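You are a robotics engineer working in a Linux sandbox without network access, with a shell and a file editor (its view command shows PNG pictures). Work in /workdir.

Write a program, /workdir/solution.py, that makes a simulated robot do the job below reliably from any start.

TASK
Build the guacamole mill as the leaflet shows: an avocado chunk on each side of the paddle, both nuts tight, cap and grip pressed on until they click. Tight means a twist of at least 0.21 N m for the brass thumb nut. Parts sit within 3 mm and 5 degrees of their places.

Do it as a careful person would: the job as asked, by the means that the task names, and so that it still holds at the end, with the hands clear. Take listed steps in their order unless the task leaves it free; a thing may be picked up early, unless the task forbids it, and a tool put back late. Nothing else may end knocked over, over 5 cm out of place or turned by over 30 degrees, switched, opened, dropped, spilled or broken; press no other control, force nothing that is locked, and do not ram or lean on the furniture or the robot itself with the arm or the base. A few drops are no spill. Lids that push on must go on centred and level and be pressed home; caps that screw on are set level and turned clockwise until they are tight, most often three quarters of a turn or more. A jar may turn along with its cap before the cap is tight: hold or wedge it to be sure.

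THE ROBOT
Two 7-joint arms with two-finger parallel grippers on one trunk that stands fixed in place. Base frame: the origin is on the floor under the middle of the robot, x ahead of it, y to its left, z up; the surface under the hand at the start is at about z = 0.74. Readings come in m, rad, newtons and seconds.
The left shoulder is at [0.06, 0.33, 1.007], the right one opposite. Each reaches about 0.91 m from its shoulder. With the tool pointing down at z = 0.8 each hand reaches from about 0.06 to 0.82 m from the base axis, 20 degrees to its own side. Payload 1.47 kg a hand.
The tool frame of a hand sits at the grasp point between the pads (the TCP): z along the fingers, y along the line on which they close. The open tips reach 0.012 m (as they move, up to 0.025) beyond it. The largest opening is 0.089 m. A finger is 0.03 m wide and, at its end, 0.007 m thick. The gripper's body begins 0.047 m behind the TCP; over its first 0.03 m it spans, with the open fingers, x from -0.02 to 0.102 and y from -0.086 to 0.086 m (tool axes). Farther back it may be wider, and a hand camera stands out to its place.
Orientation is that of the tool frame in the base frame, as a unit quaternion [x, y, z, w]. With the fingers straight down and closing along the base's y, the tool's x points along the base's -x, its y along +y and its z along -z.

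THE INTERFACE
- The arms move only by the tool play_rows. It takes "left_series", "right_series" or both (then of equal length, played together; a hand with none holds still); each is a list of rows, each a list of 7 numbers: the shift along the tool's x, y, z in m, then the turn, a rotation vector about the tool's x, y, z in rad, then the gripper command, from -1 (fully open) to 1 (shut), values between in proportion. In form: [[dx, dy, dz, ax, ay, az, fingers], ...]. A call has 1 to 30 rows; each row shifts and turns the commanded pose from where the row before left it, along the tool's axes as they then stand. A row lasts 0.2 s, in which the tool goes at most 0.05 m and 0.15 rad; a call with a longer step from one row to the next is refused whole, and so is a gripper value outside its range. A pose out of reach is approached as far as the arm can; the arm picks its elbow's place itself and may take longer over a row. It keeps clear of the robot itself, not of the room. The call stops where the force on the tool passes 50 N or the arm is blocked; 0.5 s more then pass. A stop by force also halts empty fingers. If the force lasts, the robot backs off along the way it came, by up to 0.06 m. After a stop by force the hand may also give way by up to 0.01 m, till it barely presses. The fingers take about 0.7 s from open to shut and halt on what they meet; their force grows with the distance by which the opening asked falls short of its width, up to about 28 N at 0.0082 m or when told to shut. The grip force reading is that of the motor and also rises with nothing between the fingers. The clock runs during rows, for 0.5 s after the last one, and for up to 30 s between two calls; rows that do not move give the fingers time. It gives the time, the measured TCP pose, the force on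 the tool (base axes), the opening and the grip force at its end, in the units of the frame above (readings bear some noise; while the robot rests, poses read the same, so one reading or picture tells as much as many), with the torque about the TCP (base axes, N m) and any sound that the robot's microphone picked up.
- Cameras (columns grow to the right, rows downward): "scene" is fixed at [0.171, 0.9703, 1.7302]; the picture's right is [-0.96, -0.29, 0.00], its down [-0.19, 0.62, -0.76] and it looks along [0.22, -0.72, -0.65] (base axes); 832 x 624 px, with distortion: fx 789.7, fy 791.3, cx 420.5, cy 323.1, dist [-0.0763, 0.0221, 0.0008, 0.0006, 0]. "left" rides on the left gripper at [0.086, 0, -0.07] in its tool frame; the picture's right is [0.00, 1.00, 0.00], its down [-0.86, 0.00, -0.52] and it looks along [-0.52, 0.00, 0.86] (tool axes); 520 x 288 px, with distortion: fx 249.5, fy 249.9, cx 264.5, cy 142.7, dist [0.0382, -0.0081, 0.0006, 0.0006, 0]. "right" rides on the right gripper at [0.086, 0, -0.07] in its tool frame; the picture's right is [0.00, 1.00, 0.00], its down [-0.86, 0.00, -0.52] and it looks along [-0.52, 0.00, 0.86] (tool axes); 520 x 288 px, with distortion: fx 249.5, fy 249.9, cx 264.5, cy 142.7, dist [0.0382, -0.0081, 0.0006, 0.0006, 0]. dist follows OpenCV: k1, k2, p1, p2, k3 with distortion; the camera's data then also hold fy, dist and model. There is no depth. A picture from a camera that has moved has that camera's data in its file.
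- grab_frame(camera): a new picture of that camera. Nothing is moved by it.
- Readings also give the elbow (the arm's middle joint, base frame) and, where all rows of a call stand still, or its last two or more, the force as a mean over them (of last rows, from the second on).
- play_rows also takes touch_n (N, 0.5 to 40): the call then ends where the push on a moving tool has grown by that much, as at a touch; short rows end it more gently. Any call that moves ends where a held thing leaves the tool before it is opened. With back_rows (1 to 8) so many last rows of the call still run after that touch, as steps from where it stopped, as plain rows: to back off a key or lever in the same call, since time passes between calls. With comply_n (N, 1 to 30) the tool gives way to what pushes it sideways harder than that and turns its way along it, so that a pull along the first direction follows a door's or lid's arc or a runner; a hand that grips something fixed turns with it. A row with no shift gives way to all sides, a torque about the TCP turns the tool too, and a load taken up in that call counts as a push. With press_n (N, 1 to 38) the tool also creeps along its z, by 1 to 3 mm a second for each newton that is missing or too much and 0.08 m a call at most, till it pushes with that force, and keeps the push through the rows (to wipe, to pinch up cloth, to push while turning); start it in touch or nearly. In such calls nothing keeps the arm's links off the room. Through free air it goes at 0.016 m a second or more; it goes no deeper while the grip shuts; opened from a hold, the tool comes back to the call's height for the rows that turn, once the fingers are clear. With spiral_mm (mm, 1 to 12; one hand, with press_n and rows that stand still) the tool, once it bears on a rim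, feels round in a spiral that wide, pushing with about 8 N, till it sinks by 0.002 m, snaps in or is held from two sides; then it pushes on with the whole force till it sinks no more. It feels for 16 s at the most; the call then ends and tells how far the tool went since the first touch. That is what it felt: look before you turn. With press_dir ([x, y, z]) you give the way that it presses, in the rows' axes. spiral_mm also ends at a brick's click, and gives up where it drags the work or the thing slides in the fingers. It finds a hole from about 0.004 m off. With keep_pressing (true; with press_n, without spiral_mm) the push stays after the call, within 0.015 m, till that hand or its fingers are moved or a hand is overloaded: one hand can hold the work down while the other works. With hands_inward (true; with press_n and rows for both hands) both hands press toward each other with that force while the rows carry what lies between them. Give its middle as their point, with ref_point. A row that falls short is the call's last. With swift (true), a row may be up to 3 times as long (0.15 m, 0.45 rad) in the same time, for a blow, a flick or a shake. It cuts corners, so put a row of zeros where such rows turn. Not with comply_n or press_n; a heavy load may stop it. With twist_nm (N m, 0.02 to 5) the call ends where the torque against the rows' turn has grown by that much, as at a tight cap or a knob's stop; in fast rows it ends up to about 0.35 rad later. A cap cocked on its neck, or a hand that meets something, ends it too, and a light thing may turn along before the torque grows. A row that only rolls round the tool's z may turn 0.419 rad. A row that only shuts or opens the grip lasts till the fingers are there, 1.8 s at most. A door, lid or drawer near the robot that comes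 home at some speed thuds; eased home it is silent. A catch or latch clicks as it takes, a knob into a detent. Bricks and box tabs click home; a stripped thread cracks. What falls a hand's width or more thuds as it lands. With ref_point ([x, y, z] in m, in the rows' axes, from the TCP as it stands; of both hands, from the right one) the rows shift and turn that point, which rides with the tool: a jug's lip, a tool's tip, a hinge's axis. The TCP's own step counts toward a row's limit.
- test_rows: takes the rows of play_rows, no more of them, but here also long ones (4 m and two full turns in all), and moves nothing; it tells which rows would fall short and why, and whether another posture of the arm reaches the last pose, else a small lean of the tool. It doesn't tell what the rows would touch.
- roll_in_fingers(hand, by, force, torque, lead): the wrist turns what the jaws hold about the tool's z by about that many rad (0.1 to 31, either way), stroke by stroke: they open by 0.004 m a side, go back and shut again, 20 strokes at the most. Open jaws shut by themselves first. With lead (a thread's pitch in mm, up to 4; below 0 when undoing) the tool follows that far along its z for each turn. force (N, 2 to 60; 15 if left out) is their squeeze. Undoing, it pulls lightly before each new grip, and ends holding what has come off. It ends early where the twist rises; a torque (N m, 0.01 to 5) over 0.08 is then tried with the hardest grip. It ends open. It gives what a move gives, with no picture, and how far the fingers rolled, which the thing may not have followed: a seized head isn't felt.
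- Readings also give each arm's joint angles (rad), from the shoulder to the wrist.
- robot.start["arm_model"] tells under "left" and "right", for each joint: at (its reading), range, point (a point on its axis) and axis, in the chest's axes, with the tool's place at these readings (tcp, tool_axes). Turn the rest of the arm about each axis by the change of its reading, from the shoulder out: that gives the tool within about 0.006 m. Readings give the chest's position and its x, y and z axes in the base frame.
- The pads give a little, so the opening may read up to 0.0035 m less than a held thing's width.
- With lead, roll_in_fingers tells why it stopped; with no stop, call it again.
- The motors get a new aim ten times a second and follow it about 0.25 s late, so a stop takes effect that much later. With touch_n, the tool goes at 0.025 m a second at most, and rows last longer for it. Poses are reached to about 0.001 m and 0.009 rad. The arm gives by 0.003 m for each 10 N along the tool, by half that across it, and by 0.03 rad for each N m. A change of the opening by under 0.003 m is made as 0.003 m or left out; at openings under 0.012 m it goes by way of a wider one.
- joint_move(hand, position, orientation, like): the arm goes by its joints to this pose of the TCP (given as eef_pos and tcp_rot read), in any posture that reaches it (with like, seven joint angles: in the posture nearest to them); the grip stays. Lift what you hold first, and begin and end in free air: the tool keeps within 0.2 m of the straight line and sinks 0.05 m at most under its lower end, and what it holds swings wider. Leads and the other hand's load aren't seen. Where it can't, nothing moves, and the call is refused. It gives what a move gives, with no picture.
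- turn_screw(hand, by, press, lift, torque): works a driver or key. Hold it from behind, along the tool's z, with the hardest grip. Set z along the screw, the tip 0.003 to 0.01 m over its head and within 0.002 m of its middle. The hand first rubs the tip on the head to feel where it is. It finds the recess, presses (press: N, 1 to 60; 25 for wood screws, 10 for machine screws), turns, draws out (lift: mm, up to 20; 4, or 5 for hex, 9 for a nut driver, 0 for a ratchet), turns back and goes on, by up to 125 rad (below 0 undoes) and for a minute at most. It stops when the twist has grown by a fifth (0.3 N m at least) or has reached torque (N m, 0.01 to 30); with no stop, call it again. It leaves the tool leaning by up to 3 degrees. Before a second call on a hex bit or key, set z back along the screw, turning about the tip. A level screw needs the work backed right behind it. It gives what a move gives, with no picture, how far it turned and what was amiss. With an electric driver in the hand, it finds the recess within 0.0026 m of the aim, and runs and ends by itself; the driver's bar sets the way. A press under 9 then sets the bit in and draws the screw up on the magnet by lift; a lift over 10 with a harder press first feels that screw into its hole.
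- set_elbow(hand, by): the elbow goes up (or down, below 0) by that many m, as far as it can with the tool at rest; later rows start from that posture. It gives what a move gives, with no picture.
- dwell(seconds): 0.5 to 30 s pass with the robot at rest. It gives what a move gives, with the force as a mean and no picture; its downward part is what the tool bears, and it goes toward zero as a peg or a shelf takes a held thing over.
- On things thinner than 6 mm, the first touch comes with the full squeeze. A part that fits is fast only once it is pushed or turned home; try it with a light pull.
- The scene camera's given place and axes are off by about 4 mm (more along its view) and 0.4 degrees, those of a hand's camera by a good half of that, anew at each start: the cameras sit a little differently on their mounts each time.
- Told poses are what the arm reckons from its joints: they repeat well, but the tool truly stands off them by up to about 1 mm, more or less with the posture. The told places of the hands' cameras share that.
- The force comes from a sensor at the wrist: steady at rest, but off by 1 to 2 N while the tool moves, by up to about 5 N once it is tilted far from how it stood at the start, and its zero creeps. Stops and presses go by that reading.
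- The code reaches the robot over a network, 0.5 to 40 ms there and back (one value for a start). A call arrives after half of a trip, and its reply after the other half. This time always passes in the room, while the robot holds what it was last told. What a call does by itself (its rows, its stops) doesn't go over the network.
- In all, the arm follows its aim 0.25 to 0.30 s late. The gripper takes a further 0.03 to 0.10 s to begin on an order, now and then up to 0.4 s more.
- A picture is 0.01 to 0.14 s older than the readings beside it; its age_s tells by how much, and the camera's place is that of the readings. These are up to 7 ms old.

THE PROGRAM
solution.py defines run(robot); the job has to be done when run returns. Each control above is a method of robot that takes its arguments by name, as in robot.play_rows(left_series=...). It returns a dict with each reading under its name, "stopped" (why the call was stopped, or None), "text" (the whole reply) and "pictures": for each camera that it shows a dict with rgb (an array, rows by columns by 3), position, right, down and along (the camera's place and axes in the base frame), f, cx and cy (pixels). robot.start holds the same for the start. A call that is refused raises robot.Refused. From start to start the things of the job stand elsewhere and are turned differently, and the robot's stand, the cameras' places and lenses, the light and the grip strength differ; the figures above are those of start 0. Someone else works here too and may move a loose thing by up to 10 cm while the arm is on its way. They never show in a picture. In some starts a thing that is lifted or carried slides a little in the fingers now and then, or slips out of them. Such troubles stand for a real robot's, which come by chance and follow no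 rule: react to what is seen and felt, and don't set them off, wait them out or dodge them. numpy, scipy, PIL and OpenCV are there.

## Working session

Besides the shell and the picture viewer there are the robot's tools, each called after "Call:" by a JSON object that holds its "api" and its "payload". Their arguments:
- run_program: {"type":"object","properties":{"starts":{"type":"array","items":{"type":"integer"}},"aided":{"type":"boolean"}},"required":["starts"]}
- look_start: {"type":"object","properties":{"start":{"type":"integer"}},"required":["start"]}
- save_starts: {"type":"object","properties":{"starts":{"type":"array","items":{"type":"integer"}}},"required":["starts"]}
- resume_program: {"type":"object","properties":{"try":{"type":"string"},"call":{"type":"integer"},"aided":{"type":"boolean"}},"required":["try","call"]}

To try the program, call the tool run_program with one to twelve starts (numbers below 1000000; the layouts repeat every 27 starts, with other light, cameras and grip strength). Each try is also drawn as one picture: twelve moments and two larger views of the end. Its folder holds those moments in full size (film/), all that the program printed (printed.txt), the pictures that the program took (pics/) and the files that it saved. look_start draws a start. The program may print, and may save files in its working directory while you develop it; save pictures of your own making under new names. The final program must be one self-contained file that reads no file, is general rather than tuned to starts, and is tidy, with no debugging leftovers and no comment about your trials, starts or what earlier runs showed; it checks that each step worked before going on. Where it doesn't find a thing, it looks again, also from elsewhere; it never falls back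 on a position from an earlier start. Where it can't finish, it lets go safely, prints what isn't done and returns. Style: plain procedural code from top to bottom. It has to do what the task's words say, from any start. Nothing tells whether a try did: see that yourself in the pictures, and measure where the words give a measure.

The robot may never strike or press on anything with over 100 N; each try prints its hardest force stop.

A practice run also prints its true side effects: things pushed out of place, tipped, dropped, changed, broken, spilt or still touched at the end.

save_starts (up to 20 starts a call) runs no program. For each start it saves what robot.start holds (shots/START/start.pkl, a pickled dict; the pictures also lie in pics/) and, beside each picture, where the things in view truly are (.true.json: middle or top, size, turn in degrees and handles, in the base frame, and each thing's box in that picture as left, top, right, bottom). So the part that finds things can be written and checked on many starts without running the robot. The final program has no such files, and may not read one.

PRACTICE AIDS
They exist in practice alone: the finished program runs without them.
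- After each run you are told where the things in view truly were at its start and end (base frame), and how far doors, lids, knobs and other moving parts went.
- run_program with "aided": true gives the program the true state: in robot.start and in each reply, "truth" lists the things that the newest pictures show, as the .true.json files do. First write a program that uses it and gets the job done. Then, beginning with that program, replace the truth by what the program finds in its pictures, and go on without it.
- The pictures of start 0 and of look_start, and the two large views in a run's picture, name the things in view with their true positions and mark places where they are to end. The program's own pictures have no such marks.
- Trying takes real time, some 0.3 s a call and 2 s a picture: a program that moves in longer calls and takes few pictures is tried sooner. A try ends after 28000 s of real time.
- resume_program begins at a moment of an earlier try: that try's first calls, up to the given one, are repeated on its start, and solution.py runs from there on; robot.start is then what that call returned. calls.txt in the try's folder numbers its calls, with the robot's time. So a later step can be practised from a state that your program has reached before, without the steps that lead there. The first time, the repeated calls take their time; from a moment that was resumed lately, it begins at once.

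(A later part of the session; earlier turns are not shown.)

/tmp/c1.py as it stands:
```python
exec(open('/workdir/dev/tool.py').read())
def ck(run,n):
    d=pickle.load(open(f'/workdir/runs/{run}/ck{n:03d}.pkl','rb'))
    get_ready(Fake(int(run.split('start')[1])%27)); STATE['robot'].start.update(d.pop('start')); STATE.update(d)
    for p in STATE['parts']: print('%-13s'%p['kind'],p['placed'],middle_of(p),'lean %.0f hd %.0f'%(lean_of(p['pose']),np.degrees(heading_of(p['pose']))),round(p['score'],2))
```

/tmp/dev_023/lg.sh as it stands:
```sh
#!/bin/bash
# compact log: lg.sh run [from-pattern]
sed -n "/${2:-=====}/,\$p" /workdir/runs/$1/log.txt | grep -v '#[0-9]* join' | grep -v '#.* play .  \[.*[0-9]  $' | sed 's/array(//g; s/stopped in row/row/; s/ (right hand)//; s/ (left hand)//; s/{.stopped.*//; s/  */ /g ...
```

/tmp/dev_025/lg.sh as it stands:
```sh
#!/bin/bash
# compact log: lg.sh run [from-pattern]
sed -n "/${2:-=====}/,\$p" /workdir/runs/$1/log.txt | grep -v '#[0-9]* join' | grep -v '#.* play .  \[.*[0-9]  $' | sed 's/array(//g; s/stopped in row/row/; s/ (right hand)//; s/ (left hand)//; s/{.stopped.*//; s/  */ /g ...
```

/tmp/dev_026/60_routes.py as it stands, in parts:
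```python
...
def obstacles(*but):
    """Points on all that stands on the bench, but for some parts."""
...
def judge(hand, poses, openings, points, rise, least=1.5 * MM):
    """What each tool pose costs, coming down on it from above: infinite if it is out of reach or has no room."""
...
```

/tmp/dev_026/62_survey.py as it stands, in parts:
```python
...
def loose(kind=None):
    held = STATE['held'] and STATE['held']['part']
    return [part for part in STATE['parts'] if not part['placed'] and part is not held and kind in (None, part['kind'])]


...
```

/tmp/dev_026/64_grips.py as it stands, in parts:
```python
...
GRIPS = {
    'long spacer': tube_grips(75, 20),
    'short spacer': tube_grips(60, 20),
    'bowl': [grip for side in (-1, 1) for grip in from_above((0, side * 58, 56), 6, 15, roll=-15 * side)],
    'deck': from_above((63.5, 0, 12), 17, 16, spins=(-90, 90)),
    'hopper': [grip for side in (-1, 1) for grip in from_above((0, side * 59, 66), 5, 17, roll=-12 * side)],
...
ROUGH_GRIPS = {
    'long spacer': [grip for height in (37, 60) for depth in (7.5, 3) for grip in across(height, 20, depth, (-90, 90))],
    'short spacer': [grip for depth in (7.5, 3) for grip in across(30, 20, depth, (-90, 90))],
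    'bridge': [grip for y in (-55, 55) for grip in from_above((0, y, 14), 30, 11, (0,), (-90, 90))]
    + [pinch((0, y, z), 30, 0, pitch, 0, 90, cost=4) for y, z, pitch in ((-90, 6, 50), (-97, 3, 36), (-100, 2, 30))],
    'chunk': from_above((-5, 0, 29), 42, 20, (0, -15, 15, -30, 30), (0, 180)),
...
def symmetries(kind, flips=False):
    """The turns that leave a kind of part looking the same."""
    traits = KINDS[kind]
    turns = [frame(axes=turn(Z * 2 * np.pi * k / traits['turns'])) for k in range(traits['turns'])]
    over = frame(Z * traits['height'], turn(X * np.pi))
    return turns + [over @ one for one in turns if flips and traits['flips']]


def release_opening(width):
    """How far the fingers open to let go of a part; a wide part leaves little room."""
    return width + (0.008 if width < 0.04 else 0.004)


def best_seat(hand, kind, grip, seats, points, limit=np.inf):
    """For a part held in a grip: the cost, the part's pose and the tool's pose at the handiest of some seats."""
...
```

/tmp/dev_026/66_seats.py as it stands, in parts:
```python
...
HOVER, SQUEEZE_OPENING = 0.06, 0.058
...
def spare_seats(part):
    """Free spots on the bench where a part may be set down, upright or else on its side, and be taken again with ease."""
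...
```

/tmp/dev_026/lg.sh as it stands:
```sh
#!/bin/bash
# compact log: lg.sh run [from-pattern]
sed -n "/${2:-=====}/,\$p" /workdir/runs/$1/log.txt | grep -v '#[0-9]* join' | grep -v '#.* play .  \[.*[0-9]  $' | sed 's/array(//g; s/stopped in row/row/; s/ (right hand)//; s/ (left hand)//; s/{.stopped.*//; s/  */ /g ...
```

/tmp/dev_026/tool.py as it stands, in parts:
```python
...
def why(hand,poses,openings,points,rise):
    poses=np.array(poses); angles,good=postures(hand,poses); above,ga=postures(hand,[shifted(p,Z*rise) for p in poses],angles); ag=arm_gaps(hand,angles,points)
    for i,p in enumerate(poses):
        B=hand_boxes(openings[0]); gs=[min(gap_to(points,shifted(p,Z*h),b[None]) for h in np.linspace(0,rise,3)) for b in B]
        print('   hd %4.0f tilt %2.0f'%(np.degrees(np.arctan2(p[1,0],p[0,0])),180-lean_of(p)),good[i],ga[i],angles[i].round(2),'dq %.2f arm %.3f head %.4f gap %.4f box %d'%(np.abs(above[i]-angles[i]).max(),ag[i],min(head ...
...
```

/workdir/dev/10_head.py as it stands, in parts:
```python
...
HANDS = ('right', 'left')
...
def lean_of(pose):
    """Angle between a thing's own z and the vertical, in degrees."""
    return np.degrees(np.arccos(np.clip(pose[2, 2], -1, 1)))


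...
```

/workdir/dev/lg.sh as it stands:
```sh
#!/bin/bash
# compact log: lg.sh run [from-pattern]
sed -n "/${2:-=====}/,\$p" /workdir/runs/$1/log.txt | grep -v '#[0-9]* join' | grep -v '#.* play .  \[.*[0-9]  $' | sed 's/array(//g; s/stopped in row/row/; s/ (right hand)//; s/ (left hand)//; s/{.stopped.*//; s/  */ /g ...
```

View /workdir/m.png

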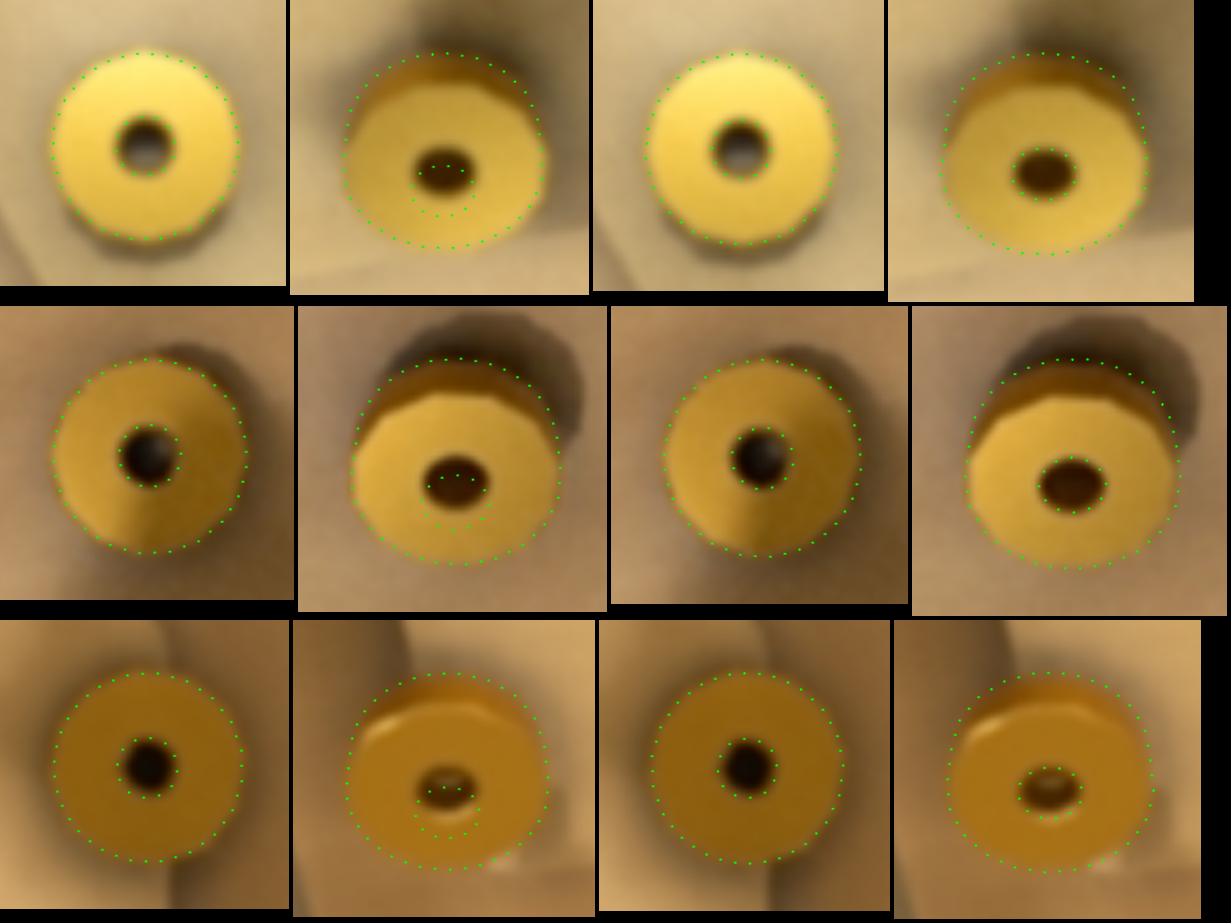

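```bash
cd /workdir; cat > /tmp/c2.py <<'E'
exec(open('/tmp/c1.py').read())
import time
ck('026_start113',507)
part=loose('nut')[0]
seats=spare_seats(part); others=obstacles(part); points=obstacles()
print([(round(lean_of(s['pose'])),s['pose'][:2,3].round(2).tolist(),round(s['cost'],1)) for s in seats[::4]])
stands=[part['pose'] @ one for one in symmetries('nut', flips=True)]
for hand in HANDS[:1]:
  for g in GRIPS['nut']+ROUGH_GRIPS['nut']:
    options=[st@g['pose'] for st in stands if (st@g['pose'])[2,2]<-0.45]
    if not options: continue
    c,s,t=best_seat(hand,'nut',g,seats,others)
    print(hand, np.round(g['pose'][:3,2],2), np.round(g['pose'][:3,0],2), 'seat',round(c,2), 'pick', len(options) and judge(hand,options,[g['width']+.006,g['width']],points,HOVER).round(1).min())
    why(hand,options[::8],[g['width']+.006,g['width']],points,HOVER)
E
python3 /tmp/c2.py | tail -22
```

```text
nut           True [0.4641 0.0412 0.941 ] lean 0 hd 90 0.62
grip          False [ 0.2976 -0.1922  0.7645] lean 90 hd 51 0.86
nut           False [ 0.6495 -0.4283  0.7472] lean 180 hd -1 0.73
crank         False [0.2786 0.0184 0.7582] lean 0 hd -1 0.66
cap           False [ 0.2169 -0.0998  0.7491] lean 90 hd -66 0.64
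[(0, [0.51, -0.27], np.float64(0.5)), (0, [0.33, -0.52], np.float64(1.0)), (0, [0.27, -0.52], np.float64(1.1)), (0, [0.39, -0.54], np.float64(1.9)), (0, [0.59, -0.54], np.float64(1.9)), (0, [0.68, -0.54], np.float64(2.0)), (90, [0.61, -0.56], np.float64(11.8)), (90, [0.51, -0.27], np.float64(12.0)), (90, [0.68, -0.56], np.float64(12.1)), (90, [0.32, -0.52], np.float64(12.3)), (90, [0.26, -0.52], np.float64(12.3)), (90, [0.38, -0.54], np.float64(12.4))]
right [0.87 0.   0.5 ] [-0.5   0.    0.87] seat inf pick inf
   hd    9 tilt 60 False False [-0.06  1.41  0.    0.46 -0.21  2.21 -0.24] dq 0.08 arm 0.049 head -0.0382 gap 0.0029 box 0
   hd -112 tilt 60 True True [-0.51  0.88  0.    1.56  1.12  1.26  0.74] dq 0.13 arm -0.065 head -0.0491 gap 0.0028 box 0
   hd  129 tilt 60 False False [ 0.27  0.99  0.    1.78  1.41 -0.94  2.71] dq 0.16 arm -0.050 head -0.0487 gap 0.0000 box 14
right [-0.87  0.    0.5 ] [-0.5   0.   -0.87] seat inf pick inf
   hd    8 tilt 60 False False [-0.41  0.84  0.    2.22 -0.58 -0.98  0.05] dq 0.19 arm -0.019 head 0.0022 gap 0.0000 box 13
   hd -111 tilt 60 True True [ 0.18  1.22  0.    0.92 -0.84  1.68  2.33] dq 0.12 arm -0.039 head 0.0021 gap 0.0000 box 12
   hd  128 tilt 60 False False [-0.39  1.44  0.    0.45  0.5   2.12 -2.57] dq 0.08 arm -0.048 head -0.0304 gap 0.0028 box 1
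right [0.77 0.   0.64] [-0.64  0.    0.77] seat inf pick inf
   hd    9 tilt 50 False False [-0.08  1.37  0.    0.49 -0.19  2.09 -0.24] dq 0.08 arm 0.065 head -0.0162 gap 0.0029 box 0
   hd -112 tilt 50 True True [-0.45  0.8   0.    1.62  1.02  1.11  0.83] dq 0.12 arm -0.032 head -0.0288 gap 0.0028 box 0
   hd  129 tilt 50 False False [ 0.24  0.9   0.    1.74  1.61 -0.77  2.45] dq 0.19 arm -0.036 head -0.0266 gap 0.0000 box 14
right [-0.77  0.    0.64] [-0.64  0.   -0.77] seat inf pick 3.1
   hd    8 tilt 50 False False [-0.4   0.72  0.    2.22 -0.67 -0.7   0.17] dq 0.18 arm 0.026 head 0.0022 gap 0.0029 box 0
   hd -111 tilt 50 True True [ 0.12  1.06  0.    1.13 -0.74  1.5   2.34] dq 0.11 arm -0.005 head 0.0021 gap 0.0000 box 12
   hd  128 tilt 50 False False [-0.36  1.48  0.    0.32  0.45  2.07 -2.54] dq 0.08 arm -0.033 head -0.0131 gap 0.0028 box 1
```

```bash
cd /workdir; cat > /tmp/c2.py <<'E'
exec(open('/tmp/c1.py').read())
ck('026_start113',507)
part=loose('nut')[0]
seats=spare_seats(part); others=obstacles(part); points=obstacles()
for g in ROUGH_GRIPS['nut'][-3::2]:
  for s in seats[27::4]:
    poses=sorted([s['pose']@o@g['pose'] for o in symmetries('nut')],key=lambda p:p[2,2])
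    print(s['short'],s['pose'][:3,3].round(3),s['pose'][:3,2].round(1),end='')
    why('right',poses[:1],[release_opening(g['width']),g['width']],others,HOVER)
E
python3 /tmp/c2.py | tail -12
```

```text
0.012 [ 0.611 -0.556  0.766] [0. 1. 0.]   hd  -90 tilt 30 True True [-0.57  0.9   0.    1.27  0.45  1.3   0.81] dq 0.10 arm -0.117 head -0.1034 gap 0.0500 box 0
0.012 [ 0.511 -0.27   0.778] [1. 0. 0.]   hd -180 tilt 30 False False [ 0.3   0.19  0.    2.72  0.5  -0.31  2.92] dq 2.08 arm 0.055 head 0.0115 gap 0.0415 box 8
0.012 [ 0.681 -0.555  0.766] [0. 1. 0.]   hd  -90 tilt 30 True False [-0.53  1.27  0.    0.6   0.45  1.55  0.97] dq 0.14 arm -0.126 head -0.1034 gap 0.0500 box 0
0.012 [ 0.324 -0.522  0.766] [1. 0. 0.]   hd -180 tilt 30 False False [-1.28  0.17  0.    2.85 -1.5  -0.5  -2.89] dq 0.68 arm -0.006 head 0.0115 gap 0.0120 box 2
0.012 [ 0.264 -0.523  0.766] [1. 0. 0.]   hd -180 tilt 30 False False [-1.56  0.15  0.    2.89 -1.74 -0.53 -2.93] dq 0.58 arm -0.003 head 0.0115 gap 0.0121 box 2
0.012 [ 0.384 -0.541  0.766] [1. 0. 0.]   hd -180 tilt 30 True False [-1.09  0.26  0.    2.66 -1.49 -0.46 -2.69] dq 0.66 arm -0.041 head 0.0113 gap 0.0291 box 2
0.012 [ 0.611 -0.556  0.766] [0. 1. 0.]   hd  -90 tilt 40 True True [-0.62  1.04  0.    1.07  0.55  1.5   0.77] dq 0.09 arm -0.158 head -0.1342 gap 0.0500 box 0
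0.012 [ 0.511 -0.27   0.778] [1. 0. 0.]   hd -180 tilt 40 False True [ 0.27  0.32  0.    2.8   0.28 -0.68  3.13] dq 0.28 arm 0.055 head 0.0072 gap 0.0414 box 8
0.012 [ 0.681 -0.555  0.766] [0. 1. 0.]   hd  -90 tilt 40 False False [-0.57  1.3   0.    0.6   0.56  1.64  0.92] dq 0.09 arm -0.152 head -0.1342 gap 0.0500 box 0
0.012 [ 0.324 -0.522  0.766] [1. 0. 0.]   hd -180 tilt 40 False False [-1.39  0.34  0.    2.93 -1.25 -0.73  2.96] dq 0.52 arm 0.017 head 0.0072 gap 0.0085 box 2
0.012 [ 0.264 -0.523  0.766] [1. 0. 0.]   hd -180 tilt 40 False False [-1.72  0.34  0.    2.93 -1.57 -0.69  2.94] dq 0.51 arm 0.015 head 0.0072 gap 0.0085 box 2
0.012 [ 0.384 -0.541  0.766] [1. 0. 0.]   hd -180 tilt 40 False False [-1.16  0.38  0.    2.78 -1.14 -0.71  3.12] dq 0.46 arm -0.005 head 0.0072 gap 0.0279 box 2
```

```bash
cd /workdir; W=210 dev/lg.sh 026_start99 "deck checkpoint 152" | sed '/hopper checkpoint/q' | grep -A1 "play . {'touch_n': \(9\|4\|12\)\|line\|=====" | grep -v "^--\|look\|hover\|0.7[0-9]*\] F\|peck" | head -120 | cut -c1-190
```

```text
 286.1 ===== deck checkpoint 152 real 72656
 310.4 #166 play l {'touch_n': 4} [0.7386 0.1838 0.8058] F [-0.3, -0.3, 0.1] T [0.05, -0.05, 0.0] w 0.0392 0.0 
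 328.5 line [0.0004 0.0007 0.1095] [-0.11 -0.4966 0.2818]
 329.5 line [-0.0002 0.0001 0.1068] [-0.2014 0.1947 -0.0548]
 330.2 line [-0.0004 -0.0003 0.1054] [ 0.2107 -0.0574 -0.1042]
 333.0 #181 play l {'touch_n': 4} [ 0.5939 -0.0974 0.9578] F [-0.4, 0.6, -1.7] T [0.09, 0.09, 0.06] w 0.0196 27.6 row 12: TOUCH 
 333.0 height 0.0847 [0.0003 0.0001] True
 334.5 #182 play l {'touch_n': 9} [ 0.5938 -0.097 0.9546] F [-2.5, 1.1, -0.4] T [0.11, -0.01, 0.19] w 0.0196 27.8 row 5: TOUCH 
 334.5 height 0.0814 [0.0002 0.0008] True
 335.8 #183 play l {'touch_n': 9} [ 0.5935 -0.0972 0.9537] F [-2.6, 1.0, 0.6] T [0.06, -0.02, 0.27] w 0.0196 27.6 row 4: TOUCH 
 335.8 height 0.0808 [0. 0.0004] True
 339.8 #184 play l {'touch_n': 12} [ 0.5936 -0.0976 0.9525] F [-2.2, 0.2, -0.7] T [0.05, 0.03, 0.16] w 0.0196 27.4 row 17: TOUCH 
 341.1 #185 play l {'touch_n': 9} [ 0.5937 -0.0973 0.9507] F [-0.7, 0.4, -1.3] T [0.01, 0.09, 0.06] w 0.0196 28.1 row 4: TOUCH 
 341.1 height 0.0786 [0.0006 0.0009] True
 346.8 #186 play l {'touch_n': 9} [ 0.593 -0.0976 0.869 ] F [-2.0, 4.8, 2.9] T [0.22, -0.07, 0.31] w 0.0196 28.6 
 346.8 height -0.0033 [-0.0002 0.0006] False
 371.4 ===== deck checkpoint 199 real 72850
 393.8 #211 play l {'touch_n': 4} [0.741 0.1827 0.8049] F [-0.4, 0.1, 0.4] T [0.0, -0.06, -0.01] w 0.0385 0.1 
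 414.2 line [-0.0001 0.0008 0.1083] [-0.0101 0.1472 0.3766]
 414.9 line [ 0.0001 -0.001 0.1073] [ 0.2272 0.1643 -0.1181]
 415.9 line [-0.0005 0.0003 0.1048] [ 0.0752 -0.3286 -0.1339]
 418.7 #226 play l {'touch_n': 4} [ 0.5926 -0.0978 0.9581] F [-0.4, 0.3, -1.4] T [0.01, 0.06, 0.03] w 0.0196 27.6 row 11: TOUCH 
 418.7 height 0.0857 [-0.0004 0.0002] True
 420.1 #227 play l {'touch_n': 9} [ 0.5932 -0.0973 0.9545] F [-0.5, 0.9, -0.2] T [0.02, -0.03, 0.15] w 0.0196 28.2 row 5: TOUCH 
 420.1 height 0.0821 [0.0002 0.0008] True
 421.4 #228 play l {'touch_n': 9} [ 0.593 -0.0974 0.9509] F [-0.5, 0.9, -1.4] T [0.02, 0.04, 0.08] w 0.0196 28.5 row 4: TOUCH 
 421.4 height 0.0785 [0. 0.0009] True
 427.2 #229 play l {'touch_n': 9} [ 0.5926 -0.0981 0.87 ] F [1.9, 1.9, 2.6] T [0.31, -0.17, 0.31] w 0.0196 27.7 
 427.2 height -0.002 [-0.0002 0.0005] False
 457.8 ===== deck checkpoint 245 real 73047
 489.4 #259 play l {'touch_n': 4} [0.6148 0.1956 0.8044] F [-0.4, -0.1, 0.0] T [0.03, -0.06, 0.03] w 0.0283 0.0 
 501.1 line [-0.0004 0.0004 0.1088] [0.0679 0.151 0.2069]
 501.8 line [-0.0002 -0. 0.1076] [ 0.0676 -0.0097 0.2283]
 502.8 line [ 0.0005 -0.0001 0.1041] [ 0.3869 -0.096 -0.4154]
 505.4 #272 play l {'touch_n': 4} [ 0.5923 -0.0981 0.9573] F [-1.0, 0.5, -1.8] T [0.04, 0.07, 0.12] w 0.0196 27.5 row 11: TOUCH 
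 505.4 height 0.0848 [0.0002 0.0001] True
 506.7 #273 play l {'touch_n': 9} [ 0.5917 -0.0979 0.9548] F [-1.4, 0.3, -1.5] T [0.06, 0.05, 0.19] w 0.0196 27.4 row 4: TOUCH 
 506.7 height 0.0825 [-0.0003 0.0003] True
 507.9 #274 play l {'touch_n': 9} [ 0.5917 -0.098 0.9543] F [-2.8, 1.0, -0.8] T [0.09, 0.05, 0.28] w 0.0196 27.8 row 4: TOUCH 
 507.9 height 0.0822 [-0.0003 0.0003] True
 511.9 #275 play l {'touch_n': 12} [ 0.5919 -0.0981 0.9535] F [-4.8, 2.8, 5.0] T [0.1, -0.26, 0.4] w 0.0196 27.6 
 513.5 #276 play l {'touch_n': 9} [ 0.5924 -0.0984 0.9484] F [-3.9, 1.5, 2.6] T [-0.01, -0.18, 0.42] w 0.0199 27.7 row 5: TOUCH 
 513.5 height 0.0771 [0.0008 0.0001] True
 514.8 #277 play l {'touch_n': 9} [ 0.5927 -0.0982 0.9485] F [-3.8, 1.3, 3.0] T [0.12, -0.17, 0.39] w 0.0199 27.4 row 4: TOUCH 
 514.8 height 0.077 [0.001 0.0004] True
 518.7 #278 play l {'touch_n': 12} [ 0.5927 -0.0985 0.9476] F [-5.0, 3.5, 7.8] T [0.02, -0.44, 0.4] w 0.0199 28.0 
 520.1 #279 play l {'touch_n': 9} [ 0.5928 -0.0986 0.9468] F [-4.0, 1.7, 3.7] T [0.04, -0.24, 0.41] w 0.0203 28.0 row 4: TOUCH 
 520.1 height 0.0755 [0.0012 0. ] True
 524.0 #280 play l {'touch_n': 12} [ 0.5931 -0.0984 0.9463] F [-5.6, 3.7, 8.4] T [-0.02, -0.44, 0.53] w 0.0203 28.0 
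 525.4 #281 play l {'touch_n': 9} [ 0.5931 -0.0985 0.9458] F [-2.4, 0.4, 2.7] T [0.15, -0.17, 0.38] w 0.0203 27.7 row 4: TOUCH 
 525.4 height 0.0742 [0.0014 0.0001] True
 529.4 #282 play l {'touch_n': 12} [ 0.5934 -0.0983 0.9447] F [-4.5, 2.9, 8.1] T [0.13, -0.28, 0.49] w 0.0203 27.7 
 530.7 #283 play l {'touch_n': 9} [ 0.5932 -0.0983 0.9443] F [-3.1, 0.4, 2.7] T [0.39, -0.17, 0.39] w 0.0203 28.3 row 4: TOUCH 
 530.7 height 0.0725 [0.0014 0.0005] True
 532.1 #284 play l {'touch_n': 9} [ 0.5933 -0.098 0.9419] F [-2.2, -0.5, 2.6] T [0.36, -0.17, 0.3] w 0.0203 28.2 row 4: TOUCH 
 532.1 height 0.0701 [0.0015 0.0008] True
 533.4 #285 play l {'touch_n': 9} [ 0.5934 -0.098 0.9411] F [-1.9, -1.0, 1.9] T [0.18, -0.13, 0.34] w 0.0203 28.2 row 4: TOUCH 
 533.4 height 0.0691 [0.0015 0.0007] True
 537.3 #286 play l {'touch_n': 12} [ 0.5931 -0.0981 0.94 ] F [-2.9, 0.8, 7.3] T [0.35, -0.36, 0.35] w 0.0203 28.0 
 538.6 #287 play l {'touch_n': 9} [ 0.5929 -0.098 0.94 ] F [-1.6, 0.1, 3.1] T [0.31, -0.21, 0.34] w 0.0199 28.0 row 4: TOUCH 
 538.6 height 0.0686 [0.0013 0.001 ] True
 542.5 #288 play l {'touch_n': 12} [ 0.5931 -0.0976 0.938 ] F [-4.4, 3.3, 7.4] T [0.35, -0.37, 0.35] w 0.0203 27.6 
 543.8 #289 play l {'touch_n': 9} [ 0.5931 -0.0976 0.9381] F [-1.0, 0.0, 2.9] T [0.18, -0.14, 0.33] w 0.0203 28.0 row 4: TOUCH 
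 543.8 height 0.0663 [0.0013 0.0012] True
 545.1 #290 play l {'touch_n': 9} [ 0.593 -0.0976 0.9384] F [-0.4, -1.2, 1.6] T [0.22, -0.17, 0.34] w 0.0203 27.9 row 4: TOUCH 
 545.1 height 0.0667 [0.0012 0.0011] True
 549.0 #291 play l {'touch_n': 12} [ 0.593 -0.0977 0.938 ] F [0.2, -0.3, 1.1] T [0.03, -0.04, 0.07] w 0.0203 27.5 row 17: TOUCH 
 550.2 #292 play l {'touch_n': 9} [ 0.5929 -0.0977 0.9378] F [-0.3, -0.3, 1.1] T [0.1, -0.01, 0.05] w 0.0199 27.8 row 3: TOUCH 
 550.2 height 0.0666 [0.0014 0.0014] True
 554.1 #293 play l {'touch_n': 12} [ 0.593 -0.0977 0.9375] F [-4.9, 1.9, 7.4] T [0.34, -0.34, 0.25] w 0.0203 28.3 
 555.4 #294 play l {'touch_n': 9} [ 0.593 -0.0977 0.9376] F [-2.0, 0.2, 2.0] T [0.02, -0.05, 0.0] w 0.0199 28.1 row 4: TOUCH 
 555.4 height 0.0665 [0.0014 0.0011] True
 559.4 #295 play l {'touch_n': 12} [ 0.593 -0.0976 0.9366] F [-5.2, 2.1, 8.8] T [0.27, -0.36, 0.06] w 0.0203 27.7 
 560.6 #296 play l {'touch_n': 9} [ 0.5929 -0.0976 0.9368] F [-2.3, -0.2, 2.9] T [0.2, -0.09, 0.07] w 0.0199 28.0 row 4: TOUCH 
 560.6 height 0.0656 [0.0013 0.0013] True
 564.6 #297 play l {'touch_n': 12} [ 0.5932 -0.0977 0.9361] F [-6.3, 2.1, 9.2] T [0.32, -0.33, 0.07] w 0.0203 28.2 
 564.6 SETBACK the deck does not go into its place
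 585.6 ===== deck checkpoint 310 real 73363
 609.1 #323 play l {'touch_n': 4} [0.6159 0.194 0.8044] F [-0.1, 0.0, 0.1] T [0.02, -0.02, 0.02] w 0.0392 0.1 
 622.0 line [-0.001 -0.0002 0.1079] [-0.0653 0.3733 -0.0072]
 622.8 line [ 0.0011 -0. 0.1072] [ 0.0122 -0.2104 -0.0949]
 623.7 line [ 0.0001 -0.0005 0.1054] [ 0.0928 -0.1303 -0.106 ]
 626.4 #336 play l {'touch_n': 4} [ 0.5922 -0.0982 0.9582] F [-0.2, 0.3, -1.4] T [-0.02, 0.05, 0.03] w 0.0196 27.9 row 11: TOUCH 
 626.4 height 0.085 [-0.0002 0. ] True
 627.8 #337 play l {'touch_n': 9} [ 0.5924 -0.0981 0.955 ] F [-1.5, 2.5, -1.1] T [0.04, 0.06, 0.09] w 0.0196 28.2 row 4: TOUCH 
 627.8 height 0.0823 [0.0002 0.0004] True
 629.1 #338 play l {'touch_n': 9} [ 0.5922 -0.098 0.9536] F [0.0, 0.1, -1.9] T [0.03, 0.1, 0.02] w 0.0196 27.9 row 4: TOUCH 
 629.1 height 0.0811 [0.0001 0.0006] True
 633.1 #339 play l {'touch_n': 12} [ 0.592 -0.0981 0.9533] F [0.1, 0.3, 0.0] T [0.0, -0.04, 0.1] w 0.0196 27.7 row 17: TOUCH 
 634.5 #340 play l {'touch_n': 9} [ 0.5923 -0.0982 0.9499] F [-0.7, 1.1, -1.9] T [0.08, 0.08, 0.07] w 0.0196 27.5 row 4: TOUCH 
 634.5 height 0.0776 [0.0002 0.0006] True
 640.4 #341 play l {'touch_n': 9} [ 0.5926 -0.0985 0.8688] F [-1.7, 3.5, 1.1] T [0.18, -0.06, 0.28] w 0.0196 27.7 
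 640.4 height -0.0035 [0.0005 0.0002] False
 668.5 ===== deck checkpoint 355 real 73546
 699.4 #369 play l {'touch_n': 4} [0.6164 0.1921 0.8043] F [-0.2, -0.1, -0.1] T [0.03, -0.02, 0.02] w 0.0385 0.2 
 712.8 line [-0.0004 -0.001 0.1089] [ 0.2126 0.2712 -0.2428]
 713.7 line [0. 0.0007 0.1064] [ 0.052 0.2725 -0.2421]
 714.5 line [-0.0009 -0.0005 0.1056] [-0.0422 -0.235 0.2343]
 717.2 #382 play l {'touch_n': 4} [ 0.5923 -0.0988 0.9583] F [-0.6, 0.6, -1.8] T [0.02, 0.05, 0.05] w 0.0196 28.1 row 11: TOUCH 
 717.2 height 0.0859 [-0.0004 -0.0006] True
 718.5 #383 play l {'touch_n': 9} [ 0.593 -0.0981 0.9556] F [-1.1, 1.9, -1.3] T [0.07, 0.1, 0.15] w 0.0196 28.2 row 4: TOUCH 
 718.5 height 0.0835 [0.0004 0.0004] True
 719.8 #384 play l {'touch_n': 9} [ 0.5929 -0.0984 0.9539] F [-1.0, 1.3, -1.5] T [0.06, 0.08, 0.2] w 0.0196 28.0 row 4: TOUCH 
 719.8 height 0.0818 [0.0003 0.0002] True
 721.0 #385 play l {'touch_n': 9} [ 0.5929 -0.0983 0.9525] F [-2.5, 2.2, -0.1] T [-0.05, -0.06, 0.14] w 0.0196 27.7 row 4: TOUCH 
 721.0 height 0.0809 [0.0005 0.0005] True
 725.0 #386 play l {'touch_n': 12} [ 0.5927 -0.0984 0.952 ] F [-2.6, 2.8, 5.2] T [0.1, -0.32, 0.31] w 0.0196 28.2 
 726.4 #387 play l {'touch_n': 9} [ 0.5928 -0.0985 0.9484] F [-1.3, 1.6, 2.4] T [-0.01, -0.15, 0.32] w 0.0199 27.6 row 5: TOUCH 
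 726.4 height 0.0771 [0.0006 0.0004] True
 732.4 #388 play l {'touch_n': 9} [ 0.592 -0.0989 0.8668] F [1.6, 1.0, 3.9] T [0.33, -0.25, 0.42] w 0.0196 28.4 
 732.4 height -0.0049 [-0.0004 0.0001] False
 759.2 ===== deck checkpoint 402 real 73730
 781.8 #415 play l {'touch_n': 4} [0.6165 0.1914 0.805 ] F [-0.2, 0.3, -0.1] T [-0.04, -0.02, 0.03] w 0.0388 0.0 
 793.1 line [0.0009 0.0001 0.1086] [ 0.0309 0.097 -0.1468]
 794.0 line [-0.0004 -0.0005 0.1075] [ 0.0309 0.097 -0.1468]
 795.0 line [0.0001 0.0004 0.1047] [ 0.0205 -0.1715 0.2959]
 799.2 #428 play l {'touch_n': 4} [ 0.5908 -0.0983 0.924 ] F [1.5, 0.3, -2.9] T [-0.04, 0.11, -0.12] w 0.0196 28.4 row 19: TOUCH 
 799.2 height 0.0506 [-0.0003 0.0008] True
 803.5 #429 play l {'touch_n': 9} [ 0.5916 -0.0991 0.8714] F [-2.2, 6.1, 2.7] T [-0.14, -0.11, 0.16] w 0.0196 28.8 
 803.5 height -0.0012 [0.0009 0.0005] False
```

```bash
cd /workdir; sed -n '1492,1560p' runs/026_start99/log.txt | sed 's/array(//g; s/  */ /g' | cut -c1-220 | head -50; sed -n '701,722p' runs/026_start99/log.txt | sed 's/array(//g; s/  */ /g' | cut -c1-200; cat runs/026_start99/printed.txt | tail -3
```

```text
1984.7 aside chunk left 1.56 0.064
1990.7 #1054 play l [0.4762 0.097 0.9624] F [0.1, -0.2, -0.5] T [0.05, -0.05, 0.0] w 0.0458 0.1 
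1992.3 #1055 join l [0.5153 0.0962 0.9994] F [0.2, 0.2, 0.0] T [0.0, 0.02, -0.01] w 0.0458 0.1 
1998.8 #1056 play l {'touch_n': 8} [0.5137 0.0968 0.8545] F [0.3, 0.1, -0.3] T [0.01, 0.02, 0.0] w 0.0458 0.0 
1999.6 #1057 play l {'touch_n': 8} [0.514 0.097 0.8502] F [0.4, 0.0, -0.2] T [0.02, 0.05, -0.01] w 0.0458 0.1 
2000.5 #1058 play l [0.514 0.097 0.8502] F [0.3, 0.1, -0.1] T [0.01, 0.03, 0.0] w 0.064 0.1 
2000.5 #1059 look left
2000.5 hover chunk 0.96 [ 0.0007 0.0006 -0.0004] 0
2001.5 #1060 play l [0.5148 0.0974 0.8352] F [-0.2, -0.1, 0.0] T [0.02, -0.02, 0.01] w 0.064 0.1 
2003.5 #1061 play l {'touch_n': 4} [0.5142 0.0974 0.8095] F [0.0, -0.1, 0.0] T [0.04, -0.02, 0.0] w 0.064 0.1 
2005.4 #1062 play l {'touch_n': 4} [0.5146 0.0975 0.7889] F [0.4, 0.2, -0.3] T [-0.02, 0.04, 0.01] w 0.064 0.1 
2006.6 #1063 play l [0.5146 0.0975 0.7891] F [0.3, 0.3, 0.0] T [-0.02, 0.04, 0.0] w 0.0403 0.8 
2006.6 #1064 look left
2006.6 in hand 0.74 [-0.0001 0.0005 -0. ] [ 0.3929 -0.0006 -0.1832]
2007.9 #1065 play l [0.5141 0.0976 0.8011] F [-0.2, -0.2, -0.7] T [0.05, -0.04, -0.01] w 0.0403 0.8 
2009.3 #1066 play l [0.5144 0.0971 0.8491] F [-0.2, 0.1, -0.7] T [0.0, -0.04, 0.0] w 0.0403 0.7 
2011.6 #1067 join l [0.4538 0.1963 0.8491] F [-0.2, -0.3, -0.8] T [0.06, -0.05, -0.01] w 0.0403 0.2 
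2011.6 SETBACK the chunk has left the fingers
2011.6 #1068 look right
2011.6 #1069 look left
2011.6 ===== chunk checkpoint 1069 real 75726
2014.0 #1070 join l [0.2597 0.5602 1.1402] F [-0.1, -0.4, -0.8] T [0.08, -0.02, -0.01] w 0.0403 0.5 
2016.8 #1071 join r [ 0.5269 -0.1898 1.0377] F [-2.3, -0.8, 0.7] T [0.09, -0.26, -0.15] w 0.0455 0.1 
2018.0 #1072 play r [ 0.5269 -0.1901 1.0375] F [-2.2, -0.7, 0.6] T [0.08, -0.25, -0.15] w 0.0886 0.2 
2018.0 #1073 look right
2019.8 #1074 join r [ 0.6386 -0.3399 1.0376] F [-2.1, -0.4, 0.5] T [0.05, -0.23, -0.12] w 0.0886 0.0 
2019.8 #1075 look right
2025.0 #1076 join r [ 0.5289 -0.3655 1.0381] F [-0.7, 1.7, 0.1] T [-0.17, -0.06, 0.08] w 0.0889 0.0 
2025.0 #1077 look right
2026.9 #1078 join r [ 0.6903 -0.4247 1.0372] F [-0.8, 1.8, 0.1] T [-0.18, -0.08, 0.1] w 0.0889 0.1 
2026.9 #1079 look right
2029.8 #1080 join r [ 0.26 -0.3503 1.1404] F [-1.7, 0.5, 0.3] T [-0.03, -0.23, 0.03] w 0.0889 0.1 
2034.0 #1081 join l [0.5233 0.22 1.038 ] F [-0.2, 0.1, -0.5] T [0.03, -0.04, -0.03] w 0.0403 0.6 
2035.2 #1082 play l [0.5233 0.22 1.038 ] F [-0.2, 0.0, -0.3] T [0.04, -0.04, -0.03] w 0.0889 0.0 {'heard': 'thud'}
2035.2 #1083 look left
2040.4 #1084 join l [0.5846 0.1355 1.038 ] F [-0.1, 0.0, -0.3] T [-0.01, -0.03, 0.01] w 0.0889 0.0 
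2040.4 #1085 look left
2046.1 #1086 join l [0.5 0.3534 0.8513] F [-0.3, -0.1, -0.1] T [0.04, -0.07, -0.02] w 0.0889 0.1 
2046.1 #1087 look left
2046.1 close look chunk [(0.83, [0.5173, 0.3834, 0.7545]), 0)]
2052.4 #1088 join l [0.4985 0.351 0.8512] F [-0.5, 0.0, -0.2] T [0.03, -0.08, -0.04] w 0.0889 0.1 
2052.4 #1089 look left
2052.4 close look chunk [(0.84, [0.5173, 0.3833, 0.7544]), 0)]
2052.4 aside chunk left 1.97 0.064
2058.2 #1090 join l [0.5181 0.3805 0.8376] F [-0.5, 0.1, -0.4] T [0.0, -0.1, 0.01] w 0.0889 0.2 
2059.4 #1091 play l [0.518 0.3805 0.8376] F [-0.4, 0.1, -0.4] T [0.0, -0.09, 0.01] w 0.064 0.1 
2059.4 #1092 look left
2059.4 hover chunk 0.85 [ 0. 0.0006 -0.0003] 0
2060.4 #1093 play l [0.5183 0.3805 0.8221] F [-0.1, -0.5, -0.5] T [0.09, -0.02, 0.01] w 0.064 0.0 
2062.3 #1094 play l {'touch_n': 4} [0.5183 0.3807 0.7972] F [-0.3, -0.1, -0.1] T [0.03, -0.07, 0.0] w 0.064 0.1 
 902.6 plan left 0.83 0.027 tool lean 12
 907.2 #483 join l [ 0.6152 -0.1053 1.0101] F [-0.6, -0.3, -0.6] T [0.07, -0.13, 0.04] w 0.0245 0.0 
 908.9 #484 play l {'touch_n': 8} [ 0.6153 -0.1049 0.9845] F [-0.3, -0.2, 0.1] T [0.04, -0.02, 0.02] w 0.0245 0.0 
 908.9 #485 look left
 908.9 measure deck 0.87 [ 0.6531 -0.1059 0.8494] [ 0.0009 -0.0007 0.0002] -179.7
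 911.9 #486 join l [0.4957 0.2102 0.9583] F [-0.5, -0.2, 0.0] T [0.03, -0.07, -0.01] w 0.0245 0.0 
 913.2 #487 play l [0.4955 0.2106 0.8837] F [-0.7, 0.0, 0.1] T [0.0, -0.1, -0.02] w 0.0245 0.0 
 914.7 #488 play l [0.4955 0.2106 0.8838] F [-0.6, 0.1, 0.1] T [0.01, -0.09, -0.01] w 0.0276 0.1 
 914.7 #489 look left
 914.7 hover hopper 0.6 [-0.0004 -0.0002 -0.0002] 0
 915.7 #490 play l [0.4949 0.2111 0.8688] F [-0.2, 0.0, 0.3] T [0.02, -0.03, 0.0] w 0.0276 0.1 
 917.7 #491 play l {'touch_n': 4} [0.495 0.211 0.8433] F [-0.4, -0.3, -0.1] T [0.07, -0.06, 0.0] w 0.0276 0.0 
 919.6 #492 play l {'touch_n': 4} [0.4951 0.2113 0.823 ] F [-0.5, 0.0, -0.3] T [0.04, -0.08, -0.01] w 0.0276 0.0 
 920.8 #493 play l [0.495 0.2116 0.8235] F [-0.2, 0.2, 0.2] T [0.02, -0.12, 0.01] w 0.0046 26.4 
 920.8 #494 look left
 920.8 in hand 0.77 [ 0.0003 0.0005 -0.0005] [-0.0081 0.1287 0.359 ]
 922.1 #495 play l [0.495 0.2105 0.8353] F [-0.4, 0.1, -2.0] T [-0.07, -0.02, -0.01] w 0.0046 26.0 
 923.5 #496 play l [0.4949 0.2105 0.8834] F [-0.3, 0.2, -1.5] T [-0.1, 0.0, -0.01] w 0.0046 26.3 
 923.5 SETBACK no clear route for the left hand
 923.5 #497 look right
 923.5 #498 look left
 923.5 #499 look left
Setback: no clear route for the left hand.
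Setback: the chunk has left the fingers.
Not done: chunk, short spacer, bridge, nut, crank, cap, grip.
```

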